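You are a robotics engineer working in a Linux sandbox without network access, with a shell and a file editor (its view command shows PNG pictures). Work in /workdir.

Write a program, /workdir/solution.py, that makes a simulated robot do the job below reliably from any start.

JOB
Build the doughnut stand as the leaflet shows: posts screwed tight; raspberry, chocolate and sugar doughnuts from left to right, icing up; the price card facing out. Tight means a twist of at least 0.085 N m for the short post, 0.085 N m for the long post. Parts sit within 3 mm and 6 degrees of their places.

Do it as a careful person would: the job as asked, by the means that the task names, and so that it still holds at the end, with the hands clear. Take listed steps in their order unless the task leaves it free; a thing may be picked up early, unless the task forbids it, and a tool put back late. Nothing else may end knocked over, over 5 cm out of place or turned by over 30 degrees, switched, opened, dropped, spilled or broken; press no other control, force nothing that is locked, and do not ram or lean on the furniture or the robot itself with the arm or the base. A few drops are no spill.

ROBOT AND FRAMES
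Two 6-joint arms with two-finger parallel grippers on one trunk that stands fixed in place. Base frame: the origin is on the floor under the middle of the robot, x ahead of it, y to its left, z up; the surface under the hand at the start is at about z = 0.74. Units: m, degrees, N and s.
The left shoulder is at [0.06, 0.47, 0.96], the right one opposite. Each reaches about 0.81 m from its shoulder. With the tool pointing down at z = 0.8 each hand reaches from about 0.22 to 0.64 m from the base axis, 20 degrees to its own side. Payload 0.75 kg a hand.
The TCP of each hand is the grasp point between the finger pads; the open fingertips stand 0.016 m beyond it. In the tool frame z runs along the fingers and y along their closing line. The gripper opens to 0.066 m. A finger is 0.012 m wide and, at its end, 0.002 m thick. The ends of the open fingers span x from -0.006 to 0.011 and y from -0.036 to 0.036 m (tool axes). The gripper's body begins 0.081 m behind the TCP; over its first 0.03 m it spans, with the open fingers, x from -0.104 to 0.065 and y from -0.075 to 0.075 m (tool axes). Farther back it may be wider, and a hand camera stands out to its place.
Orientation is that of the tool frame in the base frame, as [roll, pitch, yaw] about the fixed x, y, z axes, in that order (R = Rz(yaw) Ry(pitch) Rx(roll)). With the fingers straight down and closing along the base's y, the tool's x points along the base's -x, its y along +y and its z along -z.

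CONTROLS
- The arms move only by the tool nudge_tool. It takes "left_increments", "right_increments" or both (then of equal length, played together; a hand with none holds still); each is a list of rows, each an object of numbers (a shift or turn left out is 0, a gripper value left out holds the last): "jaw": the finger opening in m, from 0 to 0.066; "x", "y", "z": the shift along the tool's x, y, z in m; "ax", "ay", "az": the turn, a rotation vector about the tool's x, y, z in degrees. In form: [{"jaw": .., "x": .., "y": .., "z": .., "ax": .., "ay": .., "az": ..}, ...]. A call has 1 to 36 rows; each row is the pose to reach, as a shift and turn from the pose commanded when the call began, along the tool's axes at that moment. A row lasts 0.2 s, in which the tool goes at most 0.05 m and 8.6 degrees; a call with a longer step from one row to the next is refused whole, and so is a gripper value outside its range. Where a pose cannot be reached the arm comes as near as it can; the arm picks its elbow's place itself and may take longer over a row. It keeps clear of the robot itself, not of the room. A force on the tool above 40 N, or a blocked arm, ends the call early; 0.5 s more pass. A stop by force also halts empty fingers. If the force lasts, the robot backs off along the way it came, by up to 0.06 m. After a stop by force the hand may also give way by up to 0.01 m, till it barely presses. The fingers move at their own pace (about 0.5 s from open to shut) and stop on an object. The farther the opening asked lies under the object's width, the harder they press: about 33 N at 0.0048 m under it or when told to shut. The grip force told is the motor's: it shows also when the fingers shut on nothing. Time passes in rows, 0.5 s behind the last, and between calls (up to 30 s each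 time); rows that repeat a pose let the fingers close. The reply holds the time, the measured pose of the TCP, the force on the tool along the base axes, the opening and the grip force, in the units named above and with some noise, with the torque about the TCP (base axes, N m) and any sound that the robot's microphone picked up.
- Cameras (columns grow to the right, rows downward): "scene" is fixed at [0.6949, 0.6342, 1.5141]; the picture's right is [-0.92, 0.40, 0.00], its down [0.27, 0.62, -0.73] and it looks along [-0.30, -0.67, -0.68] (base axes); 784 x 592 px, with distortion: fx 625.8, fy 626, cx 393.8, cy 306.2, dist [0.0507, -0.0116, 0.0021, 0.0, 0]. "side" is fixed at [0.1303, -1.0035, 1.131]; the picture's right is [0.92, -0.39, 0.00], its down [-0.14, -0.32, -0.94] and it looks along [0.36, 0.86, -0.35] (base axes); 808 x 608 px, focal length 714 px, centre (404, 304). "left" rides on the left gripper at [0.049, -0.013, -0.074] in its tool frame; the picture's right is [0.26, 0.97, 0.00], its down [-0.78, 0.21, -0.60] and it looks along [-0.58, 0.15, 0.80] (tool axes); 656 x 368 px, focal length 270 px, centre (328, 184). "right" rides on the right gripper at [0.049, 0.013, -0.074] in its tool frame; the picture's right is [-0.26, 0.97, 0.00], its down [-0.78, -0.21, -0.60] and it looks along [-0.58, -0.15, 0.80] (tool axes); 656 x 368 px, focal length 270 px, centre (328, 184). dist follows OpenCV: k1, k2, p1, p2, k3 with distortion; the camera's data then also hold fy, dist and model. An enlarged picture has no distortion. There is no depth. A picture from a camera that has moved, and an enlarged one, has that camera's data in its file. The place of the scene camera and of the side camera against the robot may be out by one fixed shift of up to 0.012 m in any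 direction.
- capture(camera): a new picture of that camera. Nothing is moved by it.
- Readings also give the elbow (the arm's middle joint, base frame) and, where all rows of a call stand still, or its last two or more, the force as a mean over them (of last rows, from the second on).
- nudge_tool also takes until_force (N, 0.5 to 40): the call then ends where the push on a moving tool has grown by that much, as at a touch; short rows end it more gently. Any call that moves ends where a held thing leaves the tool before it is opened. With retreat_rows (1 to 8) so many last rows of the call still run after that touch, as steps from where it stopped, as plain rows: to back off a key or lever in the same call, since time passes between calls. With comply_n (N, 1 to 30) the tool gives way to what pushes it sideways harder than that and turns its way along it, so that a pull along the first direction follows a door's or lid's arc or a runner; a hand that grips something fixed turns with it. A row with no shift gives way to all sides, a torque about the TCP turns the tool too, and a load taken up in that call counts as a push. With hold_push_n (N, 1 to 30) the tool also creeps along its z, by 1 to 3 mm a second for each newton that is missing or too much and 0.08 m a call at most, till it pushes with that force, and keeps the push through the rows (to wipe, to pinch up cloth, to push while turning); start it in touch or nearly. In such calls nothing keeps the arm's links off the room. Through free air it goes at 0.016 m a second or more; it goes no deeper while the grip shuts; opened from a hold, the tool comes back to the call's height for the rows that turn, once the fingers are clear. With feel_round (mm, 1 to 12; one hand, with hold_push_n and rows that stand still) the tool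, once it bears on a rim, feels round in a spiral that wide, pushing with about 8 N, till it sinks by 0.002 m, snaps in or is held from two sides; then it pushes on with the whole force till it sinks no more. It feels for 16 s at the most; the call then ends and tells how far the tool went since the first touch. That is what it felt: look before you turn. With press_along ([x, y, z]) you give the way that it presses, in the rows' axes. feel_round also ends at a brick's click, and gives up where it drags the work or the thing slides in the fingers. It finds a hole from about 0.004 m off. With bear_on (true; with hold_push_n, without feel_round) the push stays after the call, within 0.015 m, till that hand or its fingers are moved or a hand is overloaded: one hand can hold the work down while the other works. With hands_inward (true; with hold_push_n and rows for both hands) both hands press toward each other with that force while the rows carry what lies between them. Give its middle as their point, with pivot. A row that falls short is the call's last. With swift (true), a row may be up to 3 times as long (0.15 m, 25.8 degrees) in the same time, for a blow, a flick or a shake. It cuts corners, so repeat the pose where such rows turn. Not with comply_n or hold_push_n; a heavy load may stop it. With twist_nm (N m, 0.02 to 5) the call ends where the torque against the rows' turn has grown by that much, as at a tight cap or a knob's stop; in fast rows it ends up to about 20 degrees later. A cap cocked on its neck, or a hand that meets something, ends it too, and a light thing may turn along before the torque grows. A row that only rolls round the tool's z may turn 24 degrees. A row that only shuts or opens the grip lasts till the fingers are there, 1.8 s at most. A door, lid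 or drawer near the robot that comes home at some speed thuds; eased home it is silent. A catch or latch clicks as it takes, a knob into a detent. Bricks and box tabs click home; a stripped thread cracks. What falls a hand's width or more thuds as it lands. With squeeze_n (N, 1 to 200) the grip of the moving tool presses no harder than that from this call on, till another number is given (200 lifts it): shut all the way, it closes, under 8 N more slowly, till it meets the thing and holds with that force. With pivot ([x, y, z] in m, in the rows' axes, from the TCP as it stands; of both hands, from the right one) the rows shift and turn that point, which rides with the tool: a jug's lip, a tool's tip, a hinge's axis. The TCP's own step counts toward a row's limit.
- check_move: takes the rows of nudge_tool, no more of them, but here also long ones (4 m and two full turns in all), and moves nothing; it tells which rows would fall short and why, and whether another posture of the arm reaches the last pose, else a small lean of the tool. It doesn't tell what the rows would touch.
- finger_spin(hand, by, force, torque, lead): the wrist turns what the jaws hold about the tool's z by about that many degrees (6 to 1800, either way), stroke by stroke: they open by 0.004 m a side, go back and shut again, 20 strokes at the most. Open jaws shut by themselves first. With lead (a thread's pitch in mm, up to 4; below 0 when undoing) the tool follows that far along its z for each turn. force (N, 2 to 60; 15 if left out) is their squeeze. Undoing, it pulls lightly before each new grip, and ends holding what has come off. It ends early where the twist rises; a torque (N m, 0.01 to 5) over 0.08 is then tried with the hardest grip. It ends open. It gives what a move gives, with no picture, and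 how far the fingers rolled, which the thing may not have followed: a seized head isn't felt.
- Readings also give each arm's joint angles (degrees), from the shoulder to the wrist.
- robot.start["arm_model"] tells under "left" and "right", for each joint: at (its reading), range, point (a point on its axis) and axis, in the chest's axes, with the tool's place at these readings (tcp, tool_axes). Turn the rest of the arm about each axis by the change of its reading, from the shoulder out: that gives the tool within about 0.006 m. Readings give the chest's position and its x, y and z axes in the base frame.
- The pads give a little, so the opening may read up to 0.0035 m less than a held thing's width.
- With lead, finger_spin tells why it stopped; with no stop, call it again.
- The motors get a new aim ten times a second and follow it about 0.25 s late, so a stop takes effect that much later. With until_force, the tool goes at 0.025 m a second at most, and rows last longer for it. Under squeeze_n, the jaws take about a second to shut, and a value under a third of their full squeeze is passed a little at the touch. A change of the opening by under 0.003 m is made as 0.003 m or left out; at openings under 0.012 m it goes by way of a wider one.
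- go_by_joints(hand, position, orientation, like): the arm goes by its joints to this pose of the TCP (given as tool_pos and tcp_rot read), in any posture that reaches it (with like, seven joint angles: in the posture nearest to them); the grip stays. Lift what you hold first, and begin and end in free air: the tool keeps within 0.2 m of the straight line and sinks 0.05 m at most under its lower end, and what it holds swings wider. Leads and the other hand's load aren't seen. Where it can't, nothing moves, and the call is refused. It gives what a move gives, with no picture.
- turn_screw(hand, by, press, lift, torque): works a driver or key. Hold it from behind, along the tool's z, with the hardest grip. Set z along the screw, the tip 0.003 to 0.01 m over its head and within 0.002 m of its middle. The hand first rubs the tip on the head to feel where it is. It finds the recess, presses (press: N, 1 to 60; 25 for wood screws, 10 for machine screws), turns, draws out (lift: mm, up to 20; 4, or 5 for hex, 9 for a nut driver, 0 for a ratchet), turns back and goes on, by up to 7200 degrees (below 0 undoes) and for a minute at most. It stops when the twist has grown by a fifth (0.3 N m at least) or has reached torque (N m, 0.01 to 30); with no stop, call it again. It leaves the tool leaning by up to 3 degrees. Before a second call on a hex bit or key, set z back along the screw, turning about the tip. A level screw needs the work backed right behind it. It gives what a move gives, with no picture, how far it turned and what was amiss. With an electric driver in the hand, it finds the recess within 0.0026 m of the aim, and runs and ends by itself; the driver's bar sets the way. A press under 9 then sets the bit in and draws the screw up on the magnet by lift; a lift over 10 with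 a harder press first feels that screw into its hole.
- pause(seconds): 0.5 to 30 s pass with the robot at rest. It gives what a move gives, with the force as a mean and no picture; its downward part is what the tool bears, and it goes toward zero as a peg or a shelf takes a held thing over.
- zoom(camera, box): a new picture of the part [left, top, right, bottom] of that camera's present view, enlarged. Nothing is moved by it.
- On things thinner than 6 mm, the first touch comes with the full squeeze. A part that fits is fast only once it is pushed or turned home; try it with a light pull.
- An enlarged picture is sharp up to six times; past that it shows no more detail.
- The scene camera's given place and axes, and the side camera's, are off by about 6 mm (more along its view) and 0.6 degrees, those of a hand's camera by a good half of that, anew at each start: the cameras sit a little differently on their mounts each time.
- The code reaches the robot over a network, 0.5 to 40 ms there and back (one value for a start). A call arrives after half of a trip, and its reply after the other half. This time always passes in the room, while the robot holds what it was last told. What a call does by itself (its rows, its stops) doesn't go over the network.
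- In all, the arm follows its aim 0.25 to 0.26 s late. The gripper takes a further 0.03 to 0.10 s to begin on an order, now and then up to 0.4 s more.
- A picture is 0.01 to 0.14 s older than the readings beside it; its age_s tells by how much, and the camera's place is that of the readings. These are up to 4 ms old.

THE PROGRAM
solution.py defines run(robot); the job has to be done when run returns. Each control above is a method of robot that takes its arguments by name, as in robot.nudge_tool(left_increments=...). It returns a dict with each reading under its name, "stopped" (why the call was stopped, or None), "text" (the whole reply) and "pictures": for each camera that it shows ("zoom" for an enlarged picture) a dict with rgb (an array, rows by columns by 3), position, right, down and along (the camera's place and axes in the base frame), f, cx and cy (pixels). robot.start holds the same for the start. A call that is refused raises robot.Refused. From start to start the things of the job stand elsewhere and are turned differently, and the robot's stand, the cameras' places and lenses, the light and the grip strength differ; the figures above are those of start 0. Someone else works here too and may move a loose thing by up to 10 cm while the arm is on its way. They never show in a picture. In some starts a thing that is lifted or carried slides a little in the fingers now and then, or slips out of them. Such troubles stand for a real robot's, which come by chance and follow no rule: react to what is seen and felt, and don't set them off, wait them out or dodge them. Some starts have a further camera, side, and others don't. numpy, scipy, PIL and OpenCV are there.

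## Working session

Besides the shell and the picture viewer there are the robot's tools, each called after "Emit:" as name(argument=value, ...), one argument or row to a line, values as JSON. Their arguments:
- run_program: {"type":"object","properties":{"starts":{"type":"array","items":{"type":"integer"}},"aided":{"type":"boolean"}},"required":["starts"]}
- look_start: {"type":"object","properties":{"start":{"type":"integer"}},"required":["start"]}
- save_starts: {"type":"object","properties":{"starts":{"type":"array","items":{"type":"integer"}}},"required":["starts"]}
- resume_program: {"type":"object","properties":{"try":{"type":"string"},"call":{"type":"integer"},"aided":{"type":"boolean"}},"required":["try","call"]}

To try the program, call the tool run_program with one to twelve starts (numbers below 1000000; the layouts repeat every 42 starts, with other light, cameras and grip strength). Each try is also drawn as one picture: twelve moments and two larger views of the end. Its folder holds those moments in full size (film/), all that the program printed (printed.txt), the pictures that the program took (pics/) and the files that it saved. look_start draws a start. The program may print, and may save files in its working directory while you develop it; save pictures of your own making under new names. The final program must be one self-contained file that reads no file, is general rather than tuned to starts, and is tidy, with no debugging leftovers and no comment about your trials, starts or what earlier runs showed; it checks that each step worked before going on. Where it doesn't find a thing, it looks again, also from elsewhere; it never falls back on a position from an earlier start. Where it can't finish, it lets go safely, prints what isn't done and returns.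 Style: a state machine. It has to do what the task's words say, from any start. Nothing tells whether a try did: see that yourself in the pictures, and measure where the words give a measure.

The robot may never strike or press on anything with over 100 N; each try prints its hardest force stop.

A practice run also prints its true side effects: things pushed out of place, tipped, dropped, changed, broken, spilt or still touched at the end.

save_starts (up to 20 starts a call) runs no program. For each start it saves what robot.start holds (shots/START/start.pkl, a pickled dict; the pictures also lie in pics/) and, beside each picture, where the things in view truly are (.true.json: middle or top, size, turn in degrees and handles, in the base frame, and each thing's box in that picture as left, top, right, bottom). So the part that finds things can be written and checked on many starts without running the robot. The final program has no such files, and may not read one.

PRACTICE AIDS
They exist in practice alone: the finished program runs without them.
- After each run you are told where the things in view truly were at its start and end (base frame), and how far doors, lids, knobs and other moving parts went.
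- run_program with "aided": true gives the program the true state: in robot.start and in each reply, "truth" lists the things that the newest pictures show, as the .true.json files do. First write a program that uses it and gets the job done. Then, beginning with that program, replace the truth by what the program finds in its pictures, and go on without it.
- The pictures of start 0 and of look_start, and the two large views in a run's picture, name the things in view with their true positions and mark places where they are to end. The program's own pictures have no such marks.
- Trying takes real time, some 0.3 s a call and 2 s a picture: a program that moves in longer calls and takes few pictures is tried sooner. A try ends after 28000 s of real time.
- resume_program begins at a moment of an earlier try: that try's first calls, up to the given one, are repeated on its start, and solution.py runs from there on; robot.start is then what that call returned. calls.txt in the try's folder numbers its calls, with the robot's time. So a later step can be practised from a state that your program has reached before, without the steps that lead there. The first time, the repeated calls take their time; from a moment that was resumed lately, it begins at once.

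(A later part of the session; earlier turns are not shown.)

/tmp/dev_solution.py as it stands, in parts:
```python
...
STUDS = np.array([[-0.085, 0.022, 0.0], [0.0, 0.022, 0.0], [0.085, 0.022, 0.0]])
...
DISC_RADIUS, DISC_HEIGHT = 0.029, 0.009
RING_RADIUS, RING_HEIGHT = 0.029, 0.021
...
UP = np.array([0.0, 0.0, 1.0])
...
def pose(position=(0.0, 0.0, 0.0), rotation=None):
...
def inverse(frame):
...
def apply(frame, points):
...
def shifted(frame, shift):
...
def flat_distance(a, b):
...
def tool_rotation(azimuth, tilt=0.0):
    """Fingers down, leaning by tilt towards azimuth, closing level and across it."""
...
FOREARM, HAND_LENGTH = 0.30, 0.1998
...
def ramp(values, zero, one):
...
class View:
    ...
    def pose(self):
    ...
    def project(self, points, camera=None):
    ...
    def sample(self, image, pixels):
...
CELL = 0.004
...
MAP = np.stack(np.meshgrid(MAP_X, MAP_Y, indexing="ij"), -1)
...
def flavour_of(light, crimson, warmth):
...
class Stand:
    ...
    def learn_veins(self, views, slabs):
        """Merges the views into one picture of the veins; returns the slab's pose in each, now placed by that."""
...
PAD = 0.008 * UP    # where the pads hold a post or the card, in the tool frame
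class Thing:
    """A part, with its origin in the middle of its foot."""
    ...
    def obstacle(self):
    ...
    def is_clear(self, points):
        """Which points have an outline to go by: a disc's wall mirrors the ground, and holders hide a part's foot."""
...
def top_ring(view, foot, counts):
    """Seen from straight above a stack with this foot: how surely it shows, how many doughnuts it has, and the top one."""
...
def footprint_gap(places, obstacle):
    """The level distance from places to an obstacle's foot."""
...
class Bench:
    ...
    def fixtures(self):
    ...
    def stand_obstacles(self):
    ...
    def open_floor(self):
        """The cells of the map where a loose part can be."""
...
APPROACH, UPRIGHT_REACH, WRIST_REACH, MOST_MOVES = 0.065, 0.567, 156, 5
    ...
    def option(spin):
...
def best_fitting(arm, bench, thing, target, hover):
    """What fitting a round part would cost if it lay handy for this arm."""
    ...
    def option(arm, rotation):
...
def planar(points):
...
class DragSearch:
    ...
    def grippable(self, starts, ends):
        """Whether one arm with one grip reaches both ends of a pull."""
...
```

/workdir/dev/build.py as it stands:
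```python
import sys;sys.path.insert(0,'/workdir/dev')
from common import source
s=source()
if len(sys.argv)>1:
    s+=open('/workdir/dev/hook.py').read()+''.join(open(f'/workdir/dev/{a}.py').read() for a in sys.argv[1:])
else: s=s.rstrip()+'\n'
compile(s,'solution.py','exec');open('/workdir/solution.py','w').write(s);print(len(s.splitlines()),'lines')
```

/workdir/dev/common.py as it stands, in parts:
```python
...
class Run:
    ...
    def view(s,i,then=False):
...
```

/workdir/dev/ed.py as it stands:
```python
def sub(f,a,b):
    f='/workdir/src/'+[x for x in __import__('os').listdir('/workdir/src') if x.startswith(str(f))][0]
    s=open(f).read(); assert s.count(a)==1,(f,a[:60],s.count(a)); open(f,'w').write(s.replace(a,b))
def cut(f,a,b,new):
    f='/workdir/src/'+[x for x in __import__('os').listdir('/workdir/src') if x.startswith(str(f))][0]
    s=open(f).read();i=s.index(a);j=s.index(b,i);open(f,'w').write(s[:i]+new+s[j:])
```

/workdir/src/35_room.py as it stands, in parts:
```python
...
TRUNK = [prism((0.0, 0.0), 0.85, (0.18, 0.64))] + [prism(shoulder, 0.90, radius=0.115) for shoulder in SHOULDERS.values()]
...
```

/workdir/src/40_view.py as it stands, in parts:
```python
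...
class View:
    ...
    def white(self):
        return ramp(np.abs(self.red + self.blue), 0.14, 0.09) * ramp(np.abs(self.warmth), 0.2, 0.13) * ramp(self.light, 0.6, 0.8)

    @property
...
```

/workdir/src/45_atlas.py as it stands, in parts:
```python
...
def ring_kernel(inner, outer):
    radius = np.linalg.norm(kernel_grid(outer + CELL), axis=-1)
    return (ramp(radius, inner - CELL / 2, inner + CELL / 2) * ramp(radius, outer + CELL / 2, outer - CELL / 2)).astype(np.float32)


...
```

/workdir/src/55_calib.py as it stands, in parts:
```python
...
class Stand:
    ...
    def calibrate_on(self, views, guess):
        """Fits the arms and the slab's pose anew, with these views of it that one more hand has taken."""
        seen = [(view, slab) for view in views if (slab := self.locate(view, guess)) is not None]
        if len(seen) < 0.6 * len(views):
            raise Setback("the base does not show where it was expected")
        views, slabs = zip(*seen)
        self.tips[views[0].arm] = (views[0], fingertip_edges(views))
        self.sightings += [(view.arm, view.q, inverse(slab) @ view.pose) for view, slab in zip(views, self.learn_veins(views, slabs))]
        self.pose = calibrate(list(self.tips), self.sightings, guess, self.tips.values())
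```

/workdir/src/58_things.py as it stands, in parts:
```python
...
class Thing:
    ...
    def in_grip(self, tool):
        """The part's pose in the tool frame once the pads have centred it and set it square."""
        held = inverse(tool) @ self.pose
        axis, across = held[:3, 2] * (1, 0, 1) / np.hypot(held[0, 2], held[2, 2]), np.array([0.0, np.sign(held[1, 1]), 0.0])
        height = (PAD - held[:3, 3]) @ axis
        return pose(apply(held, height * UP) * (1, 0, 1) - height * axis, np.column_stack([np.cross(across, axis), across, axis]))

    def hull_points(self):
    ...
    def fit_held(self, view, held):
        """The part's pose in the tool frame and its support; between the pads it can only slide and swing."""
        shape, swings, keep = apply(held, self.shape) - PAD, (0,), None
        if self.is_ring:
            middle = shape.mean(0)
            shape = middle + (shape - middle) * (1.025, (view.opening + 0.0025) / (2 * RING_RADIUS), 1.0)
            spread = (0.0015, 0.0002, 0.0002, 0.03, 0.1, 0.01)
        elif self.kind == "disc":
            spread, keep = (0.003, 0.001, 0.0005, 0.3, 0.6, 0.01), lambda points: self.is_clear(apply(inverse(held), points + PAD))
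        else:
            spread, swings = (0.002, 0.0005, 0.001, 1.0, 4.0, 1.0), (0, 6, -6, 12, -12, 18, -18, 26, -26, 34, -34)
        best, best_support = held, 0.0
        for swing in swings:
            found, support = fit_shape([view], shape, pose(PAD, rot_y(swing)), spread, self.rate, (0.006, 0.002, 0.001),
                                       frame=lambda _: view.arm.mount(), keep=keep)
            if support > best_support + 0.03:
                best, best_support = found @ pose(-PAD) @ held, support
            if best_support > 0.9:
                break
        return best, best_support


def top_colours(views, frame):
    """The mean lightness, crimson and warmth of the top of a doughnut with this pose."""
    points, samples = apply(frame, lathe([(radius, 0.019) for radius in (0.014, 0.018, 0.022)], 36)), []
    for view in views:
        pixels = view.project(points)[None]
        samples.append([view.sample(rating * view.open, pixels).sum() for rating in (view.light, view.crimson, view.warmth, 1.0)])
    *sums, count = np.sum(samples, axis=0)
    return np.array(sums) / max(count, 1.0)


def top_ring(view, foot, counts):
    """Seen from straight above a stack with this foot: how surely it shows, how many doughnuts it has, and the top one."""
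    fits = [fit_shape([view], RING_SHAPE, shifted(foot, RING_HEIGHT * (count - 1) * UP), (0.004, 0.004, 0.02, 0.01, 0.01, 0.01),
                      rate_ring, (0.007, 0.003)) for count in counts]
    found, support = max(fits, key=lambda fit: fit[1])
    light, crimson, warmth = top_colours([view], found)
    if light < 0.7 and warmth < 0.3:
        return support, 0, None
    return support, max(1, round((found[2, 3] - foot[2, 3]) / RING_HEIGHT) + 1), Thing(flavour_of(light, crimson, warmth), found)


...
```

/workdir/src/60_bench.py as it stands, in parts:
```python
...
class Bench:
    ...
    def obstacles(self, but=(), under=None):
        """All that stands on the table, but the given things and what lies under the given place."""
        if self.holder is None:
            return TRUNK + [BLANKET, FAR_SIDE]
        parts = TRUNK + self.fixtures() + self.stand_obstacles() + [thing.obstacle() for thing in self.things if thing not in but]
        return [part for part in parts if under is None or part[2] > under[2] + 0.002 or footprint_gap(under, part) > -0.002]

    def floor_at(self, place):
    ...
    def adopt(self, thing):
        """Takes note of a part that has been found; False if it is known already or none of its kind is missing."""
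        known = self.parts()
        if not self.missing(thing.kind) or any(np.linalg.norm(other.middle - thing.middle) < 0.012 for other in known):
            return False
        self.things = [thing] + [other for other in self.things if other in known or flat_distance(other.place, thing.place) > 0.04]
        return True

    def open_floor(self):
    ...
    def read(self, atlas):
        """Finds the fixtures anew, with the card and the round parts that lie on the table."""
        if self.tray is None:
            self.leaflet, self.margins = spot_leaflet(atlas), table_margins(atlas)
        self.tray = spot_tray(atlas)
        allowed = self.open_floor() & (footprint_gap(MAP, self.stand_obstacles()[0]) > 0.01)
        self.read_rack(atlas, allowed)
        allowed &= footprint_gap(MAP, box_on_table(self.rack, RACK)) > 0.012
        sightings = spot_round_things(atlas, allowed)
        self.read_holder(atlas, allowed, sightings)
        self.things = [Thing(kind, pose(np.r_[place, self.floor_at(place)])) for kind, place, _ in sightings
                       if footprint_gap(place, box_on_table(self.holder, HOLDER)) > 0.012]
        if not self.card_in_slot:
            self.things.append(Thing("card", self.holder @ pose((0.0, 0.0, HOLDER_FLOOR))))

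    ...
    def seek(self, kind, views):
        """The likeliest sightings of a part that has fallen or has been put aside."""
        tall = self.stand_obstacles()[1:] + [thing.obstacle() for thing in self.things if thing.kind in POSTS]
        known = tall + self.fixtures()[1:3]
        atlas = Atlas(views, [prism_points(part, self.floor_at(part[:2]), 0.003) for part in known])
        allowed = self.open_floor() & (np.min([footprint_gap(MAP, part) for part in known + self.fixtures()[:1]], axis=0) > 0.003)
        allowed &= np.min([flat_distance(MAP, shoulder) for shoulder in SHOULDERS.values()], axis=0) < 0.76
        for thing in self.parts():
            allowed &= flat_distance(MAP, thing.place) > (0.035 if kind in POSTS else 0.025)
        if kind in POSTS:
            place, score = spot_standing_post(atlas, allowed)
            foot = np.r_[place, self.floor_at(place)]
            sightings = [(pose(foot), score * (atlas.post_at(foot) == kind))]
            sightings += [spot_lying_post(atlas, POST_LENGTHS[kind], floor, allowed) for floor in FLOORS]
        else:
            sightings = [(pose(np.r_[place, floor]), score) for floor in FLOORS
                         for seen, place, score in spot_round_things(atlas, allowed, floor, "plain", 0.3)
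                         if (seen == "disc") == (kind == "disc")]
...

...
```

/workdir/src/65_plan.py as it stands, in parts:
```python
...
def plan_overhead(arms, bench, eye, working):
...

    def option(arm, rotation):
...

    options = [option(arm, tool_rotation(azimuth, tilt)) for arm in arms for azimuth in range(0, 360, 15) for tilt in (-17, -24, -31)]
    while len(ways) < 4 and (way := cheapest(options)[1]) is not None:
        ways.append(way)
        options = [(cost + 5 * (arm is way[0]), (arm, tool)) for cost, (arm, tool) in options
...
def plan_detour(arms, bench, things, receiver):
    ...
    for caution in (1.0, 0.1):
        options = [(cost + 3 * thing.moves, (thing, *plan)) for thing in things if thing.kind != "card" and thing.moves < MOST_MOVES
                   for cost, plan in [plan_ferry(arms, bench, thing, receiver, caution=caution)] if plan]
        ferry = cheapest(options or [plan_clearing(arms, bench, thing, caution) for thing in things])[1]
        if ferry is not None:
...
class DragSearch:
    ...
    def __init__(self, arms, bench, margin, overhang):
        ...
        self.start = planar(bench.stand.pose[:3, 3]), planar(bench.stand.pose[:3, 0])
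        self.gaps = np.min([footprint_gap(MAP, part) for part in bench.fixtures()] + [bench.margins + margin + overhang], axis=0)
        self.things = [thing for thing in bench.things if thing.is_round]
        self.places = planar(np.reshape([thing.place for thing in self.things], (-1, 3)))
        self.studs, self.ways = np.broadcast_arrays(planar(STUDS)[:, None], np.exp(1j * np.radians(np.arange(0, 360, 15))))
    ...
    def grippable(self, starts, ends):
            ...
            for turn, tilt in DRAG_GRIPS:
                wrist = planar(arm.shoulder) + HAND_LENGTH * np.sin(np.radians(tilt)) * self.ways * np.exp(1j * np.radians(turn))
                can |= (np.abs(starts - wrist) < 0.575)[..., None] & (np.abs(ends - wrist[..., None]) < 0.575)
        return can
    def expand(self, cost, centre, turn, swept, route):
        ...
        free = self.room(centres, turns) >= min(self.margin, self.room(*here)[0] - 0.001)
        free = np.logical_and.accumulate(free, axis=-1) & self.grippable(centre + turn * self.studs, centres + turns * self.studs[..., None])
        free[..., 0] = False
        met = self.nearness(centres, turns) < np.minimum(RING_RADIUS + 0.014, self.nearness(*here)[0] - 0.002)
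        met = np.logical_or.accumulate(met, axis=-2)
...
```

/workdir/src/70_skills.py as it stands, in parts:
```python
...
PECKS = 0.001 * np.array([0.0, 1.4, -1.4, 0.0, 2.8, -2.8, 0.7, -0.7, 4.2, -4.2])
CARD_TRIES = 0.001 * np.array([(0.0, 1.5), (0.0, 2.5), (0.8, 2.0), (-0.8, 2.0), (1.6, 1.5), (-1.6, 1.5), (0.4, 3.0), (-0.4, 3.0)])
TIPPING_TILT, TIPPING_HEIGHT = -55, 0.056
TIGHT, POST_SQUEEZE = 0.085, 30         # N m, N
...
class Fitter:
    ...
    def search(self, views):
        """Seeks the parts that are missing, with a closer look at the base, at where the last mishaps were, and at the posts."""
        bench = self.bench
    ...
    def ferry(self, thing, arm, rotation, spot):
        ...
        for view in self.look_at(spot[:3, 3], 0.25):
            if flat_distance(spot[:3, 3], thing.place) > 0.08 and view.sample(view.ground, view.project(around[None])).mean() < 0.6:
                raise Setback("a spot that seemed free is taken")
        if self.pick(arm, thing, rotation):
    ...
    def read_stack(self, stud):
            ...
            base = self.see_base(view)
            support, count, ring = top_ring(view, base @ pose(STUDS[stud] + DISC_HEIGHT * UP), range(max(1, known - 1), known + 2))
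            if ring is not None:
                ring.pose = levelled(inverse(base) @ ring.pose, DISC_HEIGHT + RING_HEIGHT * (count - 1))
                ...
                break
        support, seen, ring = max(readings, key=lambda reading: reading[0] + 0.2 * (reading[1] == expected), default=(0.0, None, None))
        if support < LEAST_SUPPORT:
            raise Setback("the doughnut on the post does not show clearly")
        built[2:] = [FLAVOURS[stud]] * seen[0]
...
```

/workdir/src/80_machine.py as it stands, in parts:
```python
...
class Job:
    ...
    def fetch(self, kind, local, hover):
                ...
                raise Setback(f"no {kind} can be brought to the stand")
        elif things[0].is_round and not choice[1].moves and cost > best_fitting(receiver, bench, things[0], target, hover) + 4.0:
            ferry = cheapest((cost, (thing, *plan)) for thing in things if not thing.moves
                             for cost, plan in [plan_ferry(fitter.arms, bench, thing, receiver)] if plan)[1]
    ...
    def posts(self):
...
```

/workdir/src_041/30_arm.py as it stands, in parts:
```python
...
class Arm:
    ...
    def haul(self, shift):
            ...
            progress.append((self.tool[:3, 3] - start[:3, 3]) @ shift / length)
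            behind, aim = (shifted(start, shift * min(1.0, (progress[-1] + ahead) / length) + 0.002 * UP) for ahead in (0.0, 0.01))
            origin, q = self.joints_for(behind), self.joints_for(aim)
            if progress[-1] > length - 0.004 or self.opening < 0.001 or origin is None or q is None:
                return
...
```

```bash
cd /workdir && cat > dev/e.py <<'EOF'
from ed import *
sub(30,'''            behind, aim = (shifted(start, shift * min(1.0, (progress[-1] + ahead) / length) + 0.002 * UP) for ahead in (0.0, 0.01))
''','''            behind, aim = (shifted(start, shift * min(1.0, (progress[-1] + ahead) / length) + 0.002 * UP)
                           for ahead in (0.0, 0.01))
''')
sub(40,'''        return ramp(np.abs(self.red + self.blue), 0.14, 0.09) * ramp(np.abs(self.warmth), 0.2, 0.13) * ramp(self.light, 0.6, 0.8)
''','''        return (ramp(np.abs(self.red + self.blue), 0.14, 0.09) * ramp(np.abs(self.warmth), 0.2, 0.13)
                * ramp(self.light, 0.6, 0.8))
''')
sub(45,'''    return (ramp(radius, inner - CELL / 2, inner + CELL / 2) * ramp(radius, outer + CELL / 2, outer - CELL / 2)).astype(np.float32)
''','''    return np.float32(ramp(radius - inner, -CELL / 2, CELL / 2) * ramp(outer - radius, -CELL / 2, CELL / 2))
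''')
sub(55,'''        self.sightings += [(view.arm, view.q, inverse(slab) @ view.pose) for view, slab in zip(views, self.learn_veins(views, slabs))]
''','''        slabs = self.learn_veins(views, slabs)
        self.sightings += [(view.arm, view.q, inverse(slab) @ view.pose) for view, slab in zip(views, slabs)]
''')
sub(58,'''        return pose(apply(held, height * UP) * (1, 0, 1) - height * axis, np.column_stack([np.cross(across, axis), across, axis]))
''','''        foot = apply(held, height * UP) * (1, 0, 1) - height * axis
        return pose(foot, np.column_stack([np.cross(across, axis), across, axis]))
''')
sub(58,'''            spread, keep = (0.003, 0.001, 0.0005, 0.3, 0.6, 0.01), lambda points: self.is_clear(apply(inverse(held), points + PAD))
''','''            spread = (0.003, 0.001, 0.0005, 0.3, 0.6, 0.01)
''')
sub(58,'''        shape, swings, keep = apply(held, self.shape) - PAD, (0,), None
''','''        def keep(points):
            return (self.kind != "disc") | self.is_clear(apply(inverse(held), points + PAD))

        shape, swings = apply(held, self.shape) - PAD, (0,)
''')
sub(58,'''        samples.append([view.sample(rating * view.open, pixels).sum() for rating in (view.light, view.crimson, view.warmth, 1.0)])
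''','''        ratings = view.light, view.crimson, view.warmth, 1.0
        samples.append([view.sample(rating * view.open, pixels).sum() for rating in ratings])
''')
sub(58,'''    return support, max(1, round((found[2, 3] - foot[2, 3]) / RING_HEIGHT) + 1), Thing(flavour_of(light, crimson, warmth), found)
''','''    count = max(1, round((found[2, 3] - foot[2, 3]) / RING_HEIGHT) + 1)
    return support, count, Thing(flavour_of(light, crimson, warmth), found)
''')
sub(60,'''        parts = TRUNK + self.fixtures() + self.stand_obstacles() + [thing.obstacle() for thing in self.things if thing not in but]
''','''        parts = TRUNK + self.fixtures() + self.stand_obstacles()
        parts += [thing.obstacle() for thing in self.things if thing not in but]
''')
sub(60,'''        self.things = [thing] + [other for other in self.things if other in known or flat_distance(other.place, thing.place) > 0.04]
''','''        self.things = [thing] + [other for other in self.things
                                 if other in known or flat_distance(other.place, thing.place) > 0.04]
''')
sub(60,'''        allowed = self.open_floor() & (np.min([footprint_gap(MAP, part) for part in known + self.fixtures()[:1]], axis=0) > 0.003)
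''','''        allowed = self.open_floor()
        allowed &= np.min([footprint_gap(MAP, part) for part in known + self.fixtures()[:1]], axis=0) > 0.003
''')
sub(65,'''    options = [option(arm, tool_rotation(azimuth, tilt)) for arm in arms for azimuth in range(0, 360, 15) for tilt in (-17, -24, -31)]
''','''    options = [option(arm, tool_rotation(azimuth, tilt))
               for arm in arms for azimuth in range(0, 360, 15) for tilt in (-17, -24, -31)]
''')
sub(65,'''        options = [(cost + 3 * thing.moves, (thing, *plan)) for thing in things if thing.kind != "card" and thing.moves < MOST_MOVES
''','''        options = [(cost + 3 * thing.moves, (thing, *plan))
                   for thing in things if thing.kind != "card" and thing.moves < MOST_MOVES
''')
sub(65,'''        self.gaps = np.min([footprint_gap(MAP, part) for part in bench.fixtures()] + [bench.margins + margin + overhang], axis=0)
''','''        self.gaps = np.min([footprint_gap(MAP, part) for part in bench.fixtures()]
                           + [bench.margins + margin + overhang], axis=0)
''')
sub(65,'''                wrist = planar(arm.shoulder) + HAND_LENGTH * np.sin(np.radians(tilt)) * self.ways * np.exp(1j * np.radians(turn))
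''','''                slant = HAND_LENGTH * np.sin(np.radians(tilt)) * np.exp(1j * np.radians(turn))
                wrist = planar(arm.shoulder) + slant * self.ways
''')
sub(65,'''        free = np.logical_and.accumulate(free, axis=-1) & self.grippable(centre + turn * self.studs, centres + turns * self.studs[..., None])
''','''        free = np.logical_and.accumulate(free, axis=-1)
        free &= self.grippable(centre + turn * self.studs, centres + turns * self.studs[..., None])
''')
sub(70,'''CARD_TRIES = 0.001 * np.array([(0.0, 1.5), (0.0, 2.5), (0.8, 2.0), (-0.8, 2.0), (1.6, 1.5), (-1.6, 1.5), (0.4, 3.0), (-0.4, 3.0)])
''','''CARD_TRIES = 0.001 * np.array([(0.0, 1.5), (0.0, 2.5), (0.8, 2.0), (-0.8, 2.0),     # beside the slot, and beyond its end
                               (1.6, 1.5), (-1.6, 1.5), (0.4, 3.0), (-0.4, 3.0)])
''')
sub(70,'''"""Seeks the parts that are missing, with a closer look at the base, at where the last mishaps were, and at the posts."""''','''"""Seeks the parts that are missing, with a closer look at the base, the last mishaps' places and the posts."""''')
sub(70,'''            if flat_distance(spot[:3, 3], thing.place) > 0.08 and view.sample(view.ground, view.project(around[None])).mean() < 0.6:
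''','''            bare = view.sample(view.ground, view.project(around[None])).mean()
            if bare < 0.6 and flat_distance(spot[:3, 3], thing.place) > 0.08:
''')
sub(70,'''            support, count, ring = top_ring(view, base @ pose(STUDS[stud] + DISC_HEIGHT * UP), range(max(1, known - 1), known + 2))
''','''            foot = base @ pose(STUDS[stud] + DISC_HEIGHT * UP)
            support, count, ring = top_ring(view, foot, range(max(1, known - 1), known + 2))
''')
sub(70,'''        support, seen, ring = max(readings, key=lambda reading: reading[0] + 0.2 * (reading[1] == expected), default=(0.0, None, None))
''','''        support, seen, ring = max(readings, key=lambda reading: reading[0] + 0.2 * (reading[1] == expected),
                                  default=(0.0, None, None))
''')
sub(80,'''        elif things[0].is_round and not choice[1].moves and cost > best_fitting(receiver, bench, things[0], target, hover) + 4.0:
''','''        elif (things[0].is_round and not choice[1].moves
              and cost > best_fitting(receiver, bench, things[0], target, hover) + 4.0):
''')
EOF
(cd dev && python3 e.py && python3 t94.py 045_start42 045_start56); cat dev/none.py; python3 dev/build.py none
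```

```text
045_start42 {'disc': 3, 'rasp': 3, 'choc': 4, 'suga': 3} worst 13.4 []
045_start56 {'disc': 3, 'rasp': 3, 'choc': 4, 'suga': 3} worst 6.4 []

2851 lines
```

```bash
cd /workdir && tail -32 solution.py | cut -c1-220; cp -r src src_049
```

```text
        job = Job(robot)
    try: job.work()
    finally: note(what="end", **state_of(job.bench))


run = dev_main(full)
wrap_call(Arm, "haul", after=lambda r, a, s: say("   hauled", a.tool[:3, 3] * 1e3, a.reply[a.hand + "_force"], a.opening))
wrap_call(Fitter, "put_aside", tag=True, before=lambda f: say("put_aside"))


def _stack(r, f, stud):
    t = None
    if r is not None and NOW["truth"]:
        p = f.stand.place(r.place) + 0.0105 * UP
        c = [x for x in NOW["truth"] if "dough" in x["name"] and np.linalg.norm(np.array(x["centre"]) - p) < 0.013]
        refs = [x["centre"][:2] for x in NOW["truth"] if ("disc" in x["name"] or "post" in x["name"]) and flat_distance(x["centre"], p) < 0.013]
        refs += [apply(pose(np.r_[x["centre"][:2], 0], rot_z(x["yaw"])), STUDS[stud])[:2] for x in NOW["truth"] if "base" in x["name"]]
        if c and refs: t = (np.array(c[0]["centre"][:2]) - np.mean(refs, 0)) * 1e3
    say("   stack", stud, len(f.bench.built[stud]) - 2, r and r.kind, r and (f.stand.pose[:3, :3] @ (r.place - STUDS[stud]))[:2] * 1e3, "true", t)
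wrap_call(Fitter, "read_stack", tag=True, after=_stack)
wrap_call(Fitter, "retake_ring", tag=True, after=lambda r, f, *a: say("   retaken", r is not None, f.arm.hand, "tilt %.0f" % lean(f.arm.tool[:3, 2]), f.arm.opening))


def true_near(p):
    c = sorted((x for x in NOW["truth"] or [] if "centre" in x), key=lambda x: np.linalg.norm(np.array(x["centre"]) - p))[:1]
    return c and {k: v for k, v in c[0].items() if k not in ("box", "handles", "boxes")}
wrap_call(Fitter, "study", tag=True, after=lambda r, f, t: (say("study", r, t.kind, t.middle * 1e3, "lean %.0f to %.0f" % (lean(t.pose[:3, 2]), heading(t.pose[:3, 2])), true_near(t.middle)), note(what="study", thing=t.ki
wrap_call(Bench, "seek", after=lambda r, b, k, v: (say("seek", k, [t.middle * 1e3 for t in r]), note(what="seek", thing=k, views=[x.index for x in v], **state_of(b))))
wrap_call(Bench, "read_posts", after=lambda r, b, a: say("posts", [t.kind for t in b.things if t.kind in POSTS], b.built))
wrap_call(Fitter, "see_card", tag=True, after=lambda r, f: say("card", r and mm(inverse(f.stand.pose @ pose(SLOT)) @ r.pose)))
wrap_call(Fitter, "search", tag=True)
```

Emit:
run_program(
  starts=[42,56,45,46,48,49,53,57],
  aided=true,
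)

```text
start 42: the program ran to its end; ended at 2023 s after 1237 calls; force stops 0; side effects: none; picture: runs/049_start42/film.png
truly, at the start (base frame, m): marble stand base middle [0.43, -0.06, 0.762], turned -79.0 degrees; price card middle [0.292, 0.256, 0.775], turned -67.0 degrees; slate disc middle [0.318, 0.363, 0.744], turned -24.0 degrees; mini raspberry doughnut middle [0.407, -0.419, 0.756], turned 86.0 degrees; mini raspberry doughnut middle [0.653, -0.346, 0.75], turned 78.0 degrees; mini raspberry doughnut middle [0.283, -0.552, 0.754], turned -113.0 degrees; slate disc middle [0.572, 0.033, 0.744], turned 9.0 degrees; mini chocolate doughnut middle [0.322, -0.436, 0.756], turned 80.0 degrees; mini chocolate doughnut middle [0.497, -0.34, 0.756], turned -6.0 degrees; mini chocolate doughnut middle [0.486, -0.509, 0.756], turned 61.0 degrees; mini chocolate doughnut middle [0.412, -0.334, 0.756], turned 128.0 degrees; slate disc middle [0.289, 0.062, 0.744], turned -77.0 degrees; mini sugar doughnut middle [0.401, -0.503, 0.756], turned -165.0 degrees; mini sugar doughnut middle [0.57, -0.515, 0.756], turned -98.0 degrees; mini sugar doughnut middle [0.491, -0.424, 0.756], turned -31.0 degrees; short post middle [0.433, 0.268, 0.79], turned -83.0 degrees
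truly, at the end (base frame, m): marble stand base middle [0.395, -0.062, 0.762], turned -66.0 degrees; price card middle [0.352, -0.082, 0.791], turned -66.0 degrees; slate disc middle [0.38, 0.025, 0.772], turned -89.0 degrees; mini raspberry doughnut middle [0.378, 0.024, 0.808], turned 70.0 degrees; mini raspberry doughnut middle [0.38, 0.022, 0.787], turned 85.0 degrees; mini raspberry doughnut middle [0.379, 0.025, 0.829], turned -153.0 degrees; slate disc middle [0.45, -0.131, 0.772], turned 5.0 degrees; mini chocolate doughnut middle [0.415, -0.053, 0.808], turned 147.0 degrees; mini chocolate doughnut middle [0.416, -0.052, 0.829], turned 39.0 degrees; mini chocolate doughnut middle [0.414, -0.053, 0.85], turned 153.0 degrees; mini chocolate doughnut middle [0.414, -0.054, 0.787], turned -177.0 degrees; slate disc middle [0.415, -0.052, 0.772], turned -82.0 degrees; mini sugar doughnut middle [0.45, -0.131, 0.787], turned -68.0 degrees; mini sugar doughnut middle [0.45, -0.129, 0.808], turned -2.0 degrees; mini sugar doughnut middle [0.451, -0.13, 0.829], turned 55.0 degrees; short post middle [0.38, 0.025, 0.819], turned -157.0 degrees
492s Setback in POSTS: no long post is in sight
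1118s Setback in CENTRE: the base is not where it was
2023s The doughnut stand is built.
calls 1237 t 2023.0 views 253 cpu 84 MB 523

start 56: the program ran to its end; ended at 1894 s after 1242 calls; force stops 0; side effects: none; picture: runs/049_start56/film.png
truly, at the start (base frame, m): marble stand base middle [0.51, 0.041, 0.762], turned -80.0 degrees; price card middle [0.332, 0.249, 0.775], turned -79.0 degrees; slate disc middle [0.692, 0.287, 0.744], turned 6.0 degrees; mini raspberry doughnut middle [0.485, -0.258, 0.756], turned 86.0 degrees; mini raspberry doughnut middle [0.672, -0.257, 0.756], turned 93.0 degrees; mini raspberry doughnut middle [0.446, -0.504, 0.75], turned 103.0 degrees; slate disc middle [0.456, 0.349, 0.744], turned -122.0 degrees; mini chocolate doughnut middle [0.4, -0.251, 0.756], turned -73.0 degrees; mini chocolate doughnut middle [0.576, -0.179, 0.756], turned -6.0 degrees; mini chocolate doughnut middle [0.563, -0.349, 0.756], turned 61.0 degrees; mini chocolate doughnut middle [0.491, -0.173, 0.756], turned 128.0 degrees; slate disc middle [0.646, 0.132, 0.744], turned -99.0 degrees; mini sugar doughnut middle [0.479, -0.342, 0.756], turned -165.0 degrees; mini sugar doughnut middle [0.667, -0.405, 0.755], turned 96.0 degrees; mini sugar doughnut middle [0.57, -0.264, 0.756], turned -31.0 degrees; short post middle [0.598, 0.326, 0.79], turned -93.0 degrees
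truly, at the end (base frame, m): marble stand base middle [0.442, 0.166, 0.762], turned -100.0 degrees; price card middle [0.395, 0.173, 0.791], turned -100.0 degrees; slate disc middle [0.448, 0.078, 0.772], turned 85.0 degrees; mini raspberry doughnut middle [0.478, 0.245, 0.787], turned 120.0 degrees; mini raspberry doughnut middle [0.477, 0.246, 0.829], turned 141.0 degrees; mini raspberry doughnut middle [0.478, 0.246, 0.808], turned 99.0 degrees; slate disc middle [0.477, 0.246, 0.772], turned -82.0 degrees; mini chocolate doughnut middle [0.464, 0.162, 0.808], turned -45.0 degrees; mini chocolate doughnut middle [0.463, 0.162, 0.85], turned 32.0 degrees; mini chocolate doughnut middle [0.463, 0.163, 0.829], turned 91.0 degrees; mini chocolate doughnut middle [0.463, 0.162, 0.787], turned 149.0 degrees; slate disc middle [0.463, 0.162, 0.772], turned -95.0 degrees; mini sugar doughnut middle [0.45, 0.08, 0.808], turned 16.0 degrees; mini sugar doughnut middle [0.449, 0.078, 0.829], turned -74.0 degrees; mini sugar doughnut middle [0.45, 0.081, 0.787], turned 18.0 degrees; short post middle [0.478, 0.246, 0.819], turned -140.0 degrees
1009s Setback in DOUGHNUTS: the raspberry is not where it was
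1894s The doughnut stand is built.
calls 1242 t 1893.7 views 220 cpu 89 MB 497

start 45: the program ran to its end; ended at 1757 s after 1105 calls; force stops 0; side effects: none; picture: runs/049_start45/film.png
truly, at the start (base frame, m): marble stand base middle [0.462, -0.06, 0.762], turned -5.0 degrees; price card middle [0.321, 0.309, 0.775], turned -97.0 degrees; slate disc middle [0.391, 0.082, 0.744], turned 168.0 degrees; mini raspberry doughnut middle [0.367, -0.352, 0.756], turned 106.0 degrees; mini raspberry doughnut middle [0.572, -0.29, 0.756], turned -23.0 degrees; mini raspberry doughnut middle [0.278, -0.484, 0.756], turned -121.0 degrees; slate disc middle [0.289, 0.122, 0.744], turned 51.0 degrees; mini chocolate doughnut middle [0.286, -0.375, 0.756], turned -53.0 degrees; mini chocolate doughnut middle [0.444, -0.229, 0.756], turned 179.0 degrees; mini chocolate doughnut middle [0.472, -0.411, 0.756], turned 81.0 degrees; mini chocolate doughnut middle [0.344, -0.27, 0.756], turned 148.0 degrees; slate disc middle [0.555, 0.082, 0.744], turned -172.0 degrees; mini sugar doughnut middle [0.391, -0.434, 0.756], turned -145.0 degrees; mini sugar doughnut middle [0.554, -0.387, 0.756], turned -78.0 degrees; mini sugar doughnut middle [0.449, -0.329, 0.756], turned -11.0 degrees; short post middle [0.49, 0.319, 0.79], turned -93.0 degrees
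truly, at the end (base frame, m): marble stand base middle [0.34, 0.056, 0.762], turned -20.0 degrees; price card middle [0.324, 0.011, 0.791], turned -20.0 degrees; slate disc middle [0.268, 0.106, 0.772], turned 158.0 degrees; mini raspberry doughnut middle [0.268, 0.107, 0.787], turned 21.0 degrees; mini raspberry doughnut middle [0.268, 0.105, 0.829], turned 46.0 degrees; mini raspberry doughnut middle [0.267, 0.105, 0.808], turned 61.0 degrees; slate disc middle [0.348, 0.077, 0.772], turned 132.0 degrees; mini chocolate doughnut middle [0.347, 0.076, 0.829], turned -105.0 degrees; mini chocolate doughnut middle [0.348, 0.077, 0.787], turned -143.0 degrees; mini chocolate doughnut middle [0.348, 0.077, 0.85], turned -12.0 degrees; mini chocolate doughnut middle [0.347, 0.078, 0.808], turned 106.0 degrees; slate disc middle [0.427, 0.047, 0.772], turned 76.0 degrees; mini sugar doughnut middle [0.427, 0.048, 0.808], turned 107.0 degrees; mini sugar doughnut middle [0.428, 0.047, 0.829], turned 145.0 degrees; mini sugar doughnut middle [0.427, 0.048, 0.787], turned -165.0 degrees; short post middle [0.268, 0.106, 0.819], turned -144.0 degrees
1757s The doughnut stand is built.
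calls 1105 t 1757.2 views 191 cpu 98 MB 521

start 46: the program ran to its end; ended at 1854 s after 1215 calls; force stops 0; side effects: none; picture: runs/049_start46/film.png
truly, at the start (base frame, m): marble stand base middle [0.398, 0.118, 0.762], turned -8.0 degrees; price card middle [0.398, 0.327, 0.775], turned -99.0 degrees; slate disc middle [0.337, 0.52, 0.744], turned 61.0 degrees; mini raspberry doughnut middle [0.407, -0.163, 0.756], turned 100.0 degrees; mini raspberry doughnut middle [0.574, -0.134, 0.756], turned 167.0 degrees; mini raspberry doughnut middle [0.346, -0.304, 0.756], turned -8.0 degrees; slate disc middle [0.496, 0.269, 0.744], turned 90.0 degrees; mini chocolate doughnut middle [0.323, -0.178, 0.756], turned -59.0 degrees; mini chocolate doughnut middle [0.476, -0.065, 0.756], turned 8.0 degrees; mini chocolate doughnut middle [0.505, -0.233, 0.756], turned 75.0 degrees; mini chocolate doughnut middle [0.392, -0.08, 0.756], turned 142.0 degrees; slate disc middle [0.445, 0.595, 0.744], turned 3.0 degrees; mini sugar doughnut middle [0.421, -0.247, 0.756], turned -151.0 degrees; mini sugar doughnut middle [0.52, -0.43, 0.75], turned -168.0 degrees; mini sugar doughnut middle [0.491, -0.149, 0.756], turned -17.0 degrees; short post middle [0.665, 0.334, 0.79], turned -124.0 degrees
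truly, at the end (base frame, m): marble stand base middle [0.398, 0.121, 0.762], turned -7.0 degrees; price card middle [0.394, 0.073, 0.791], turned -7.0 degrees; slate disc middle [0.317, 0.153, 0.772], turned 4.0 degrees; mini raspberry doughnut middle [0.317, 0.153, 0.829], turned 152.0 degrees; mini raspberry doughnut middle [0.318, 0.153, 0.808], turned -154.0 degrees; mini raspberry doughnut middle [0.315, 0.151, 0.787], turned 97.0 degrees; slate disc middle [0.485, 0.133, 0.772], turned -17.0 degrees; mini chocolate doughnut middle [0.402, 0.143, 0.808], turned -19.0 degrees; mini chocolate doughnut middle [0.403, 0.143, 0.85], turned -18.0 degrees; mini chocolate doughnut middle [0.402, 0.145, 0.829], turned 37.0 degrees; mini chocolate doughnut middle [0.401, 0.144, 0.787], turned 86.0 degrees; slate disc middle [0.402, 0.143, 0.772], turned -123.0 degrees; mini sugar doughnut middle [0.486, 0.133, 0.808], turned 164.0 degrees; mini sugar doughnut middle [0.486, 0.134, 0.829], turned -175.0 degrees; mini sugar doughnut middle [0.487, 0.133, 0.787], turned -62.0 degrees; short post middle [0.485, 0.133, 0.819], turned 48.0 degrees
348s Setback in POSTS: the fingers missed the post on its stud
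1439s Setback in DOUGHNUTS: the chocolate is not where it was
1854s The doughnut stand is built.
calls 1215 t 1853.8 views 243 cpu 100 MB 497

start 48: the program ran to its end; ended at 2321 s after 1510 calls; force stops 0; side effects: none; picture: runs/049_start48/film.png
truly, at the start (base frame, m): marble stand base middle [0.506, 0.078, 0.762], turned -98.0 degrees; price card middle [0.395, 0.361, 0.775], turned -96.0 degrees; slate disc middle [0.632, 0.324, 0.744], turned 6.0 degrees; mini raspberry doughnut middle [0.427, -0.264, 0.756], turned 91.0 degrees; mini raspberry doughnut middle [0.597, -0.262, 0.756], turned 158.0 degrees; mini raspberry doughnut middle [0.289, -0.398, 0.753], turned 131.0 degrees; slate disc middle [0.416, 0.515, 0.744], turned 32.0 degrees; mini chocolate doughnut middle [0.342, -0.265, 0.756], turned -68.0 degrees; mini chocolate doughnut middle [0.511, -0.178, 0.756], turned -1.0 degrees; mini chocolate doughnut middle [0.513, -0.348, 0.756], turned 66.0 degrees; mini chocolate doughnut middle [0.426, -0.179, 0.756], turned 133.0 degrees; slate disc middle [0.362, 0.151, 0.744], turned -111.0 degrees; mini sugar doughnut middle [0.413, -0.384, 0.756], turned -28.0 degrees; mini sugar doughnut middle [0.628, -0.397, 0.755], turned 34.0 degrees; mini sugar doughnut middle [0.512, -0.263, 0.756], turned -26.0 degrees; short post middle [0.541, 0.38, 0.79], turned -98.0 degrees
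truly, at the end (base frame, m): marble stand base middle [0.434, 0.142, 0.762], turned -100.0 degrees; price card middle [0.387, 0.15, 0.791], turned -100.0 degrees; slate disc middle [0.44, 0.055, 0.772], turned 6.0 degrees; mini raspberry doughnut middle [0.47, 0.221, 0.808], turned 131.0 degrees; mini raspberry doughnut middle [0.472, 0.221, 0.829], turned -151.0 degrees; mini raspberry doughnut middle [0.47, 0.22, 0.787], turned 130.0 degrees; slate disc middle [0.471, 0.221, 0.772], turned -47.0 degrees; mini chocolate doughnut middle [0.456, 0.137, 0.808], turned -48.0 degrees; mini chocolate doughnut middle [0.456, 0.137, 0.829], turned 0.0 degrees; mini chocolate doughnut middle [0.455, 0.139, 0.85], turned 95.0 degrees; mini chocolate doughnut middle [0.456, 0.138, 0.787], turned 153.0 degrees; slate disc middle [0.455, 0.138, 0.772], turned -101.0 degrees; mini sugar doughnut middle [0.439, 0.054, 0.829], turned 105.0 degrees; mini sugar doughnut middle [0.439, 0.054, 0.808], turned 158.0 degrees; mini sugar doughnut middle [0.44, 0.054, 0.787], turned 4.0 degrees; short post middle [0.471, 0.221, 0.819], turned -138.0 degrees
227s Setback in PLACE_BASE: the disc is not where it was
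404s Setback in PLACE_BASE: the base does not follow the pull
1845s Setback in DOUGHNUTS: the right arm was stopped: stopped in row 8 (right hand): the held thing left the tool; 
2321s Not done: the post of the chocolate place was felt to hold only 0.07 N m. Not done: the post of the sugar plac
calls 1510 t 2321.3 views 272 cpu 107 MB 497

start 49: the program ran to its end; ended at 2235 s after 1518 calls; force stops 0; side effects: none; picture: runs/049_start49/film.png
truly, at the start (base frame, m): marble stand base middle [0.413, -0.001, 0.762], turned -18.0 degrees; price card middle [0.278, 0.232, 0.775], turned -96.0 degrees; slate disc middle [0.439, 0.501, 0.744], turned 42.0 degrees; mini raspberry doughnut middle [0.395, -0.313, 0.756], turned 98.0 degrees; mini raspberry doughnut middle [0.563, -0.288, 0.756], turned 165.0 degrees; mini raspberry doughnut middle [0.303, -0.44, 0.756], turned -37.0 degrees; slate disc middle [0.655, 0.409, 0.744], turned 114.0 degrees; mini chocolate doughnut middle [0.311, -0.325, 0.756], turned -61.0 degrees; mini chocolate doughnut middle [0.466, -0.216, 0.756], turned 6.0 degrees; mini chocolate doughnut middle [0.491, -0.384, 0.756], turned 73.0 degrees; mini chocolate doughnut middle [0.382, -0.228, 0.756], turned 140.0 degrees; slate disc middle [0.409, 0.163, 0.744], turned 16.0 degrees; mini sugar doughnut middle [0.407, -0.397, 0.756], turned -153.0 degrees; mini sugar doughnut middle [0.612, -0.422, 0.754], turned -62.0 degrees; mini sugar doughnut middle [0.479, -0.3, 0.756], turned -19.0 degrees; short post middle [0.48, 0.334, 0.79], turned -60.0 degrees
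truly, at the end (base frame, m): marble stand base middle [0.379, 0.071, 0.762], turned 3.0 degrees; price card middle [0.38, 0.023, 0.791], turned 3.0 degrees; slate disc middle [0.378, 0.093, 0.772], turned -55.0 degrees; mini raspberry doughnut middle [0.292, 0.089, 0.808], turned 106.0 degrees; mini raspberry doughnut middle [0.294, 0.09, 0.787], turned -155.0 degrees; mini raspberry doughnut middle [0.292, 0.088, 0.829], turned 87.0 degrees; slate disc middle [0.463, 0.098, 0.772], turned -21.0 degrees; mini chocolate doughnut middle [0.378, 0.093, 0.808], turned -2.0 degrees; mini chocolate doughnut middle [0.378, 0.094, 0.829], turned 48.0 degrees; mini chocolate doughnut middle [0.377, 0.092, 0.85], turned 155.0 degrees; mini chocolate doughnut middle [0.377, 0.093, 0.787], turned -172.0 degrees; slate disc middle [0.292, 0.089, 0.772], turned -10.0 degrees; mini sugar doughnut middle [0.462, 0.096, 0.808], turned -171.0 degrees; mini sugar doughnut middle [0.462, 0.097, 0.829], turned 1.0 degrees; mini sugar doughnut middle [0.463, 0.097, 0.787], turned -46.0 degrees; short post middle [0.293, 0.089, 0.819], turned -117.0 degrees
276s Setback in DISCS: the left arm was stopped: stopped in row 7 (left hand): the held thing left the tool; the co
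453s Setback in DISCS: the disc is not where it was
2087s Setback in CARD: the card does not go into its slot
2235s The doughnut stand is built.
calls 1518 t 2234.7 views 277 cpu 130 MB 488

start 53: the program ran to its end; ended at 1711 s after 1124 calls; force stops 0; side effects: none; picture: runs/049_start53/film.png
truly, at the start (base frame, m): marble stand base middle [0.51, 0.03, 0.762], turned 18.0 degrees; price card middle [0.32, 0.208, 0.775], turned -121.0 degrees; slate disc middle [0.614, 0.288, 0.744], turned 62.0 degrees; mini raspberry doughnut middle [0.383, -0.304, 0.756], turned 90.0 degrees; mini raspberry doughnut middle [0.559, -0.278, 0.756], turned -10.0 degrees; mini raspberry doughnut middle [0.283, -0.427, 0.756], turned -114.0 degrees; slate disc middle [0.42, 0.282, 0.744], turned -115.0 degrees; mini chocolate doughnut middle [0.298, -0.303, 0.756], turned -69.0 degrees; mini chocolate doughnut middle [0.468, -0.219, 0.756], turned -2.0 degrees; mini chocolate doughnut middle [0.467, -0.389, 0.756], turned 65.0 degrees; mini chocolate doughnut middle [0.383, -0.219, 0.756], turned 132.0 degrees; slate disc middle [0.294, 0.031, 0.744], turned 121.0 degrees; mini sugar doughnut middle [0.382, -0.389, 0.756], turned -161.0 degrees; mini sugar doughnut middle [0.728, -0.239, 0.75], turned 4.0 degrees; mini sugar doughnut middle [0.468, -0.304, 0.756], turned -27.0 degrees; short post middle [0.519, 0.308, 0.79], turned -97.0 degrees
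truly, at the end (base frame, m): marble stand base middle [0.415, 0.091, 0.762], turned 14.0 degrees; price card middle [0.426, 0.044, 0.791], turned 13.0 degrees; slate disc middle [0.493, 0.132, 0.772], turned -13.0 degrees; mini raspberry doughnut middle [0.326, 0.092, 0.808], turned 15.0 degrees; mini raspberry doughnut middle [0.327, 0.093, 0.787], turned 32.0 degrees; mini raspberry doughnut middle [0.328, 0.091, 0.829], turned -118.0 degrees; slate disc middle [0.327, 0.093, 0.772], turned -141.0 degrees; mini chocolate doughnut middle [0.411, 0.112, 0.808], turned -4.0 degrees; mini chocolate doughnut middle [0.411, 0.113, 0.829], turned 23.0 degrees; mini chocolate doughnut middle [0.41, 0.113, 0.85], turned 78.0 degrees; mini chocolate doughnut middle [0.409, 0.112, 0.787], turned -107.0 degrees; slate disc middle [0.41, 0.112, 0.772], turned 95.0 degrees; mini sugar doughnut middle [0.492, 0.133, 0.808], turned -179.0 degrees; mini sugar doughnut middle [0.492, 0.132, 0.829], turned 97.0 degrees; mini sugar doughnut middle [0.492, 0.132, 0.787], turned -49.0 degrees; short post middle [0.492, 0.132, 0.819], turned -179.0 degrees
1046s Setback in DOUGHNUTS: the left arm was stopped: stopped in row 2 (left hand): the held thing left the tool; th
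1710s The doughnut stand is built.
calls 1124 t 1710.5 views 186 cpu 86 MB 497

start 57: the program ran to its end; ended at 1604 s after 1116 calls; force stops 0; side effects: none; picture: runs/049_start57/film.png
truly, at the start (base frame, m): marble stand base middle [0.478, -0.046, 0.762], turned 162.0 degrees; price card middle [0.38, 0.329, 0.775], turned -120.0 degrees; slate disc middle [0.395, 0.12, 0.744], turned -98.0 degrees; mini raspberry doughnut middle [0.435, -0.316, 0.756], turned 86.0 degrees; mini raspberry doughnut middle [0.635, -0.305, 0.756], turned -67.0 degrees; mini raspberry doughnut middle [0.287, -0.538, 0.75], turned -150.0 degrees; slate disc middle [0.548, 0.475, 0.744], turned 145.0 degrees; mini chocolate doughnut middle [0.35, -0.31, 0.756], turned -73.0 degrees; mini chocolate doughnut middle [0.526, -0.236, 0.756], turned -6.0 degrees; mini chocolate doughnut middle [0.515, -0.406, 0.756], turned 61.0 degrees; mini chocolate doughnut middle [0.441, -0.231, 0.756], turned 128.0 degrees; slate disc middle [0.303, 0.137, 0.744], turned 166.0 degrees; mini sugar doughnut middle [0.396, -0.448, 0.755], turned -155.0 degrees; mini sugar doughnut middle [0.643, -0.431, 0.756], turned 29.0 degrees; mini sugar doughnut middle [0.52, -0.321, 0.756], turned -31.0 degrees; short post middle [0.574, 0.285, 0.79], turned -100.0 degrees
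truly, at the end (base frame, m): marble stand base middle [0.385, 0.019, 0.762], turned 137.0 degrees; price card middle [0.417, 0.054, 0.791], turned 137.0 degrees; slate disc middle [0.432, -0.054, 0.772], turned -105.0 degrees; mini raspberry doughnut middle [0.432, -0.055, 0.787], turned 145.0 degrees; mini raspberry doughnut middle [0.432, -0.055, 0.829], turned -9.0 degrees; mini raspberry doughnut middle [0.433, -0.054, 0.808], turned -53.0 degrees; slate disc middle [0.307, 0.061, 0.772], turned 92.0 degrees; mini chocolate doughnut middle [0.37, 0.002, 0.787], turned -15.0 degrees; mini chocolate doughnut middle [0.369, 0.002, 0.808], turned 51.0 degrees; mini chocolate doughnut middle [0.369, 0.004, 0.85], turned 79.0 degrees; mini chocolate doughnut middle [0.369, 0.002, 0.829], turned 177.0 degrees; slate disc middle [0.369, 0.002, 0.772], turned 133.0 degrees; mini sugar doughnut middle [0.308, 0.061, 0.808], turned -68.0 degrees; mini sugar doughnut middle [0.308, 0.062, 0.829], turned 153.0 degrees; mini sugar doughnut middle [0.308, 0.061, 0.787], turned -53.0 degrees; short post middle [0.432, -0.055, 0.819], turned 148.0 degrees
1604s The doughnut stand is built.
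calls 1116 t 1603.6 views 178 cpu 76 MB 516
```

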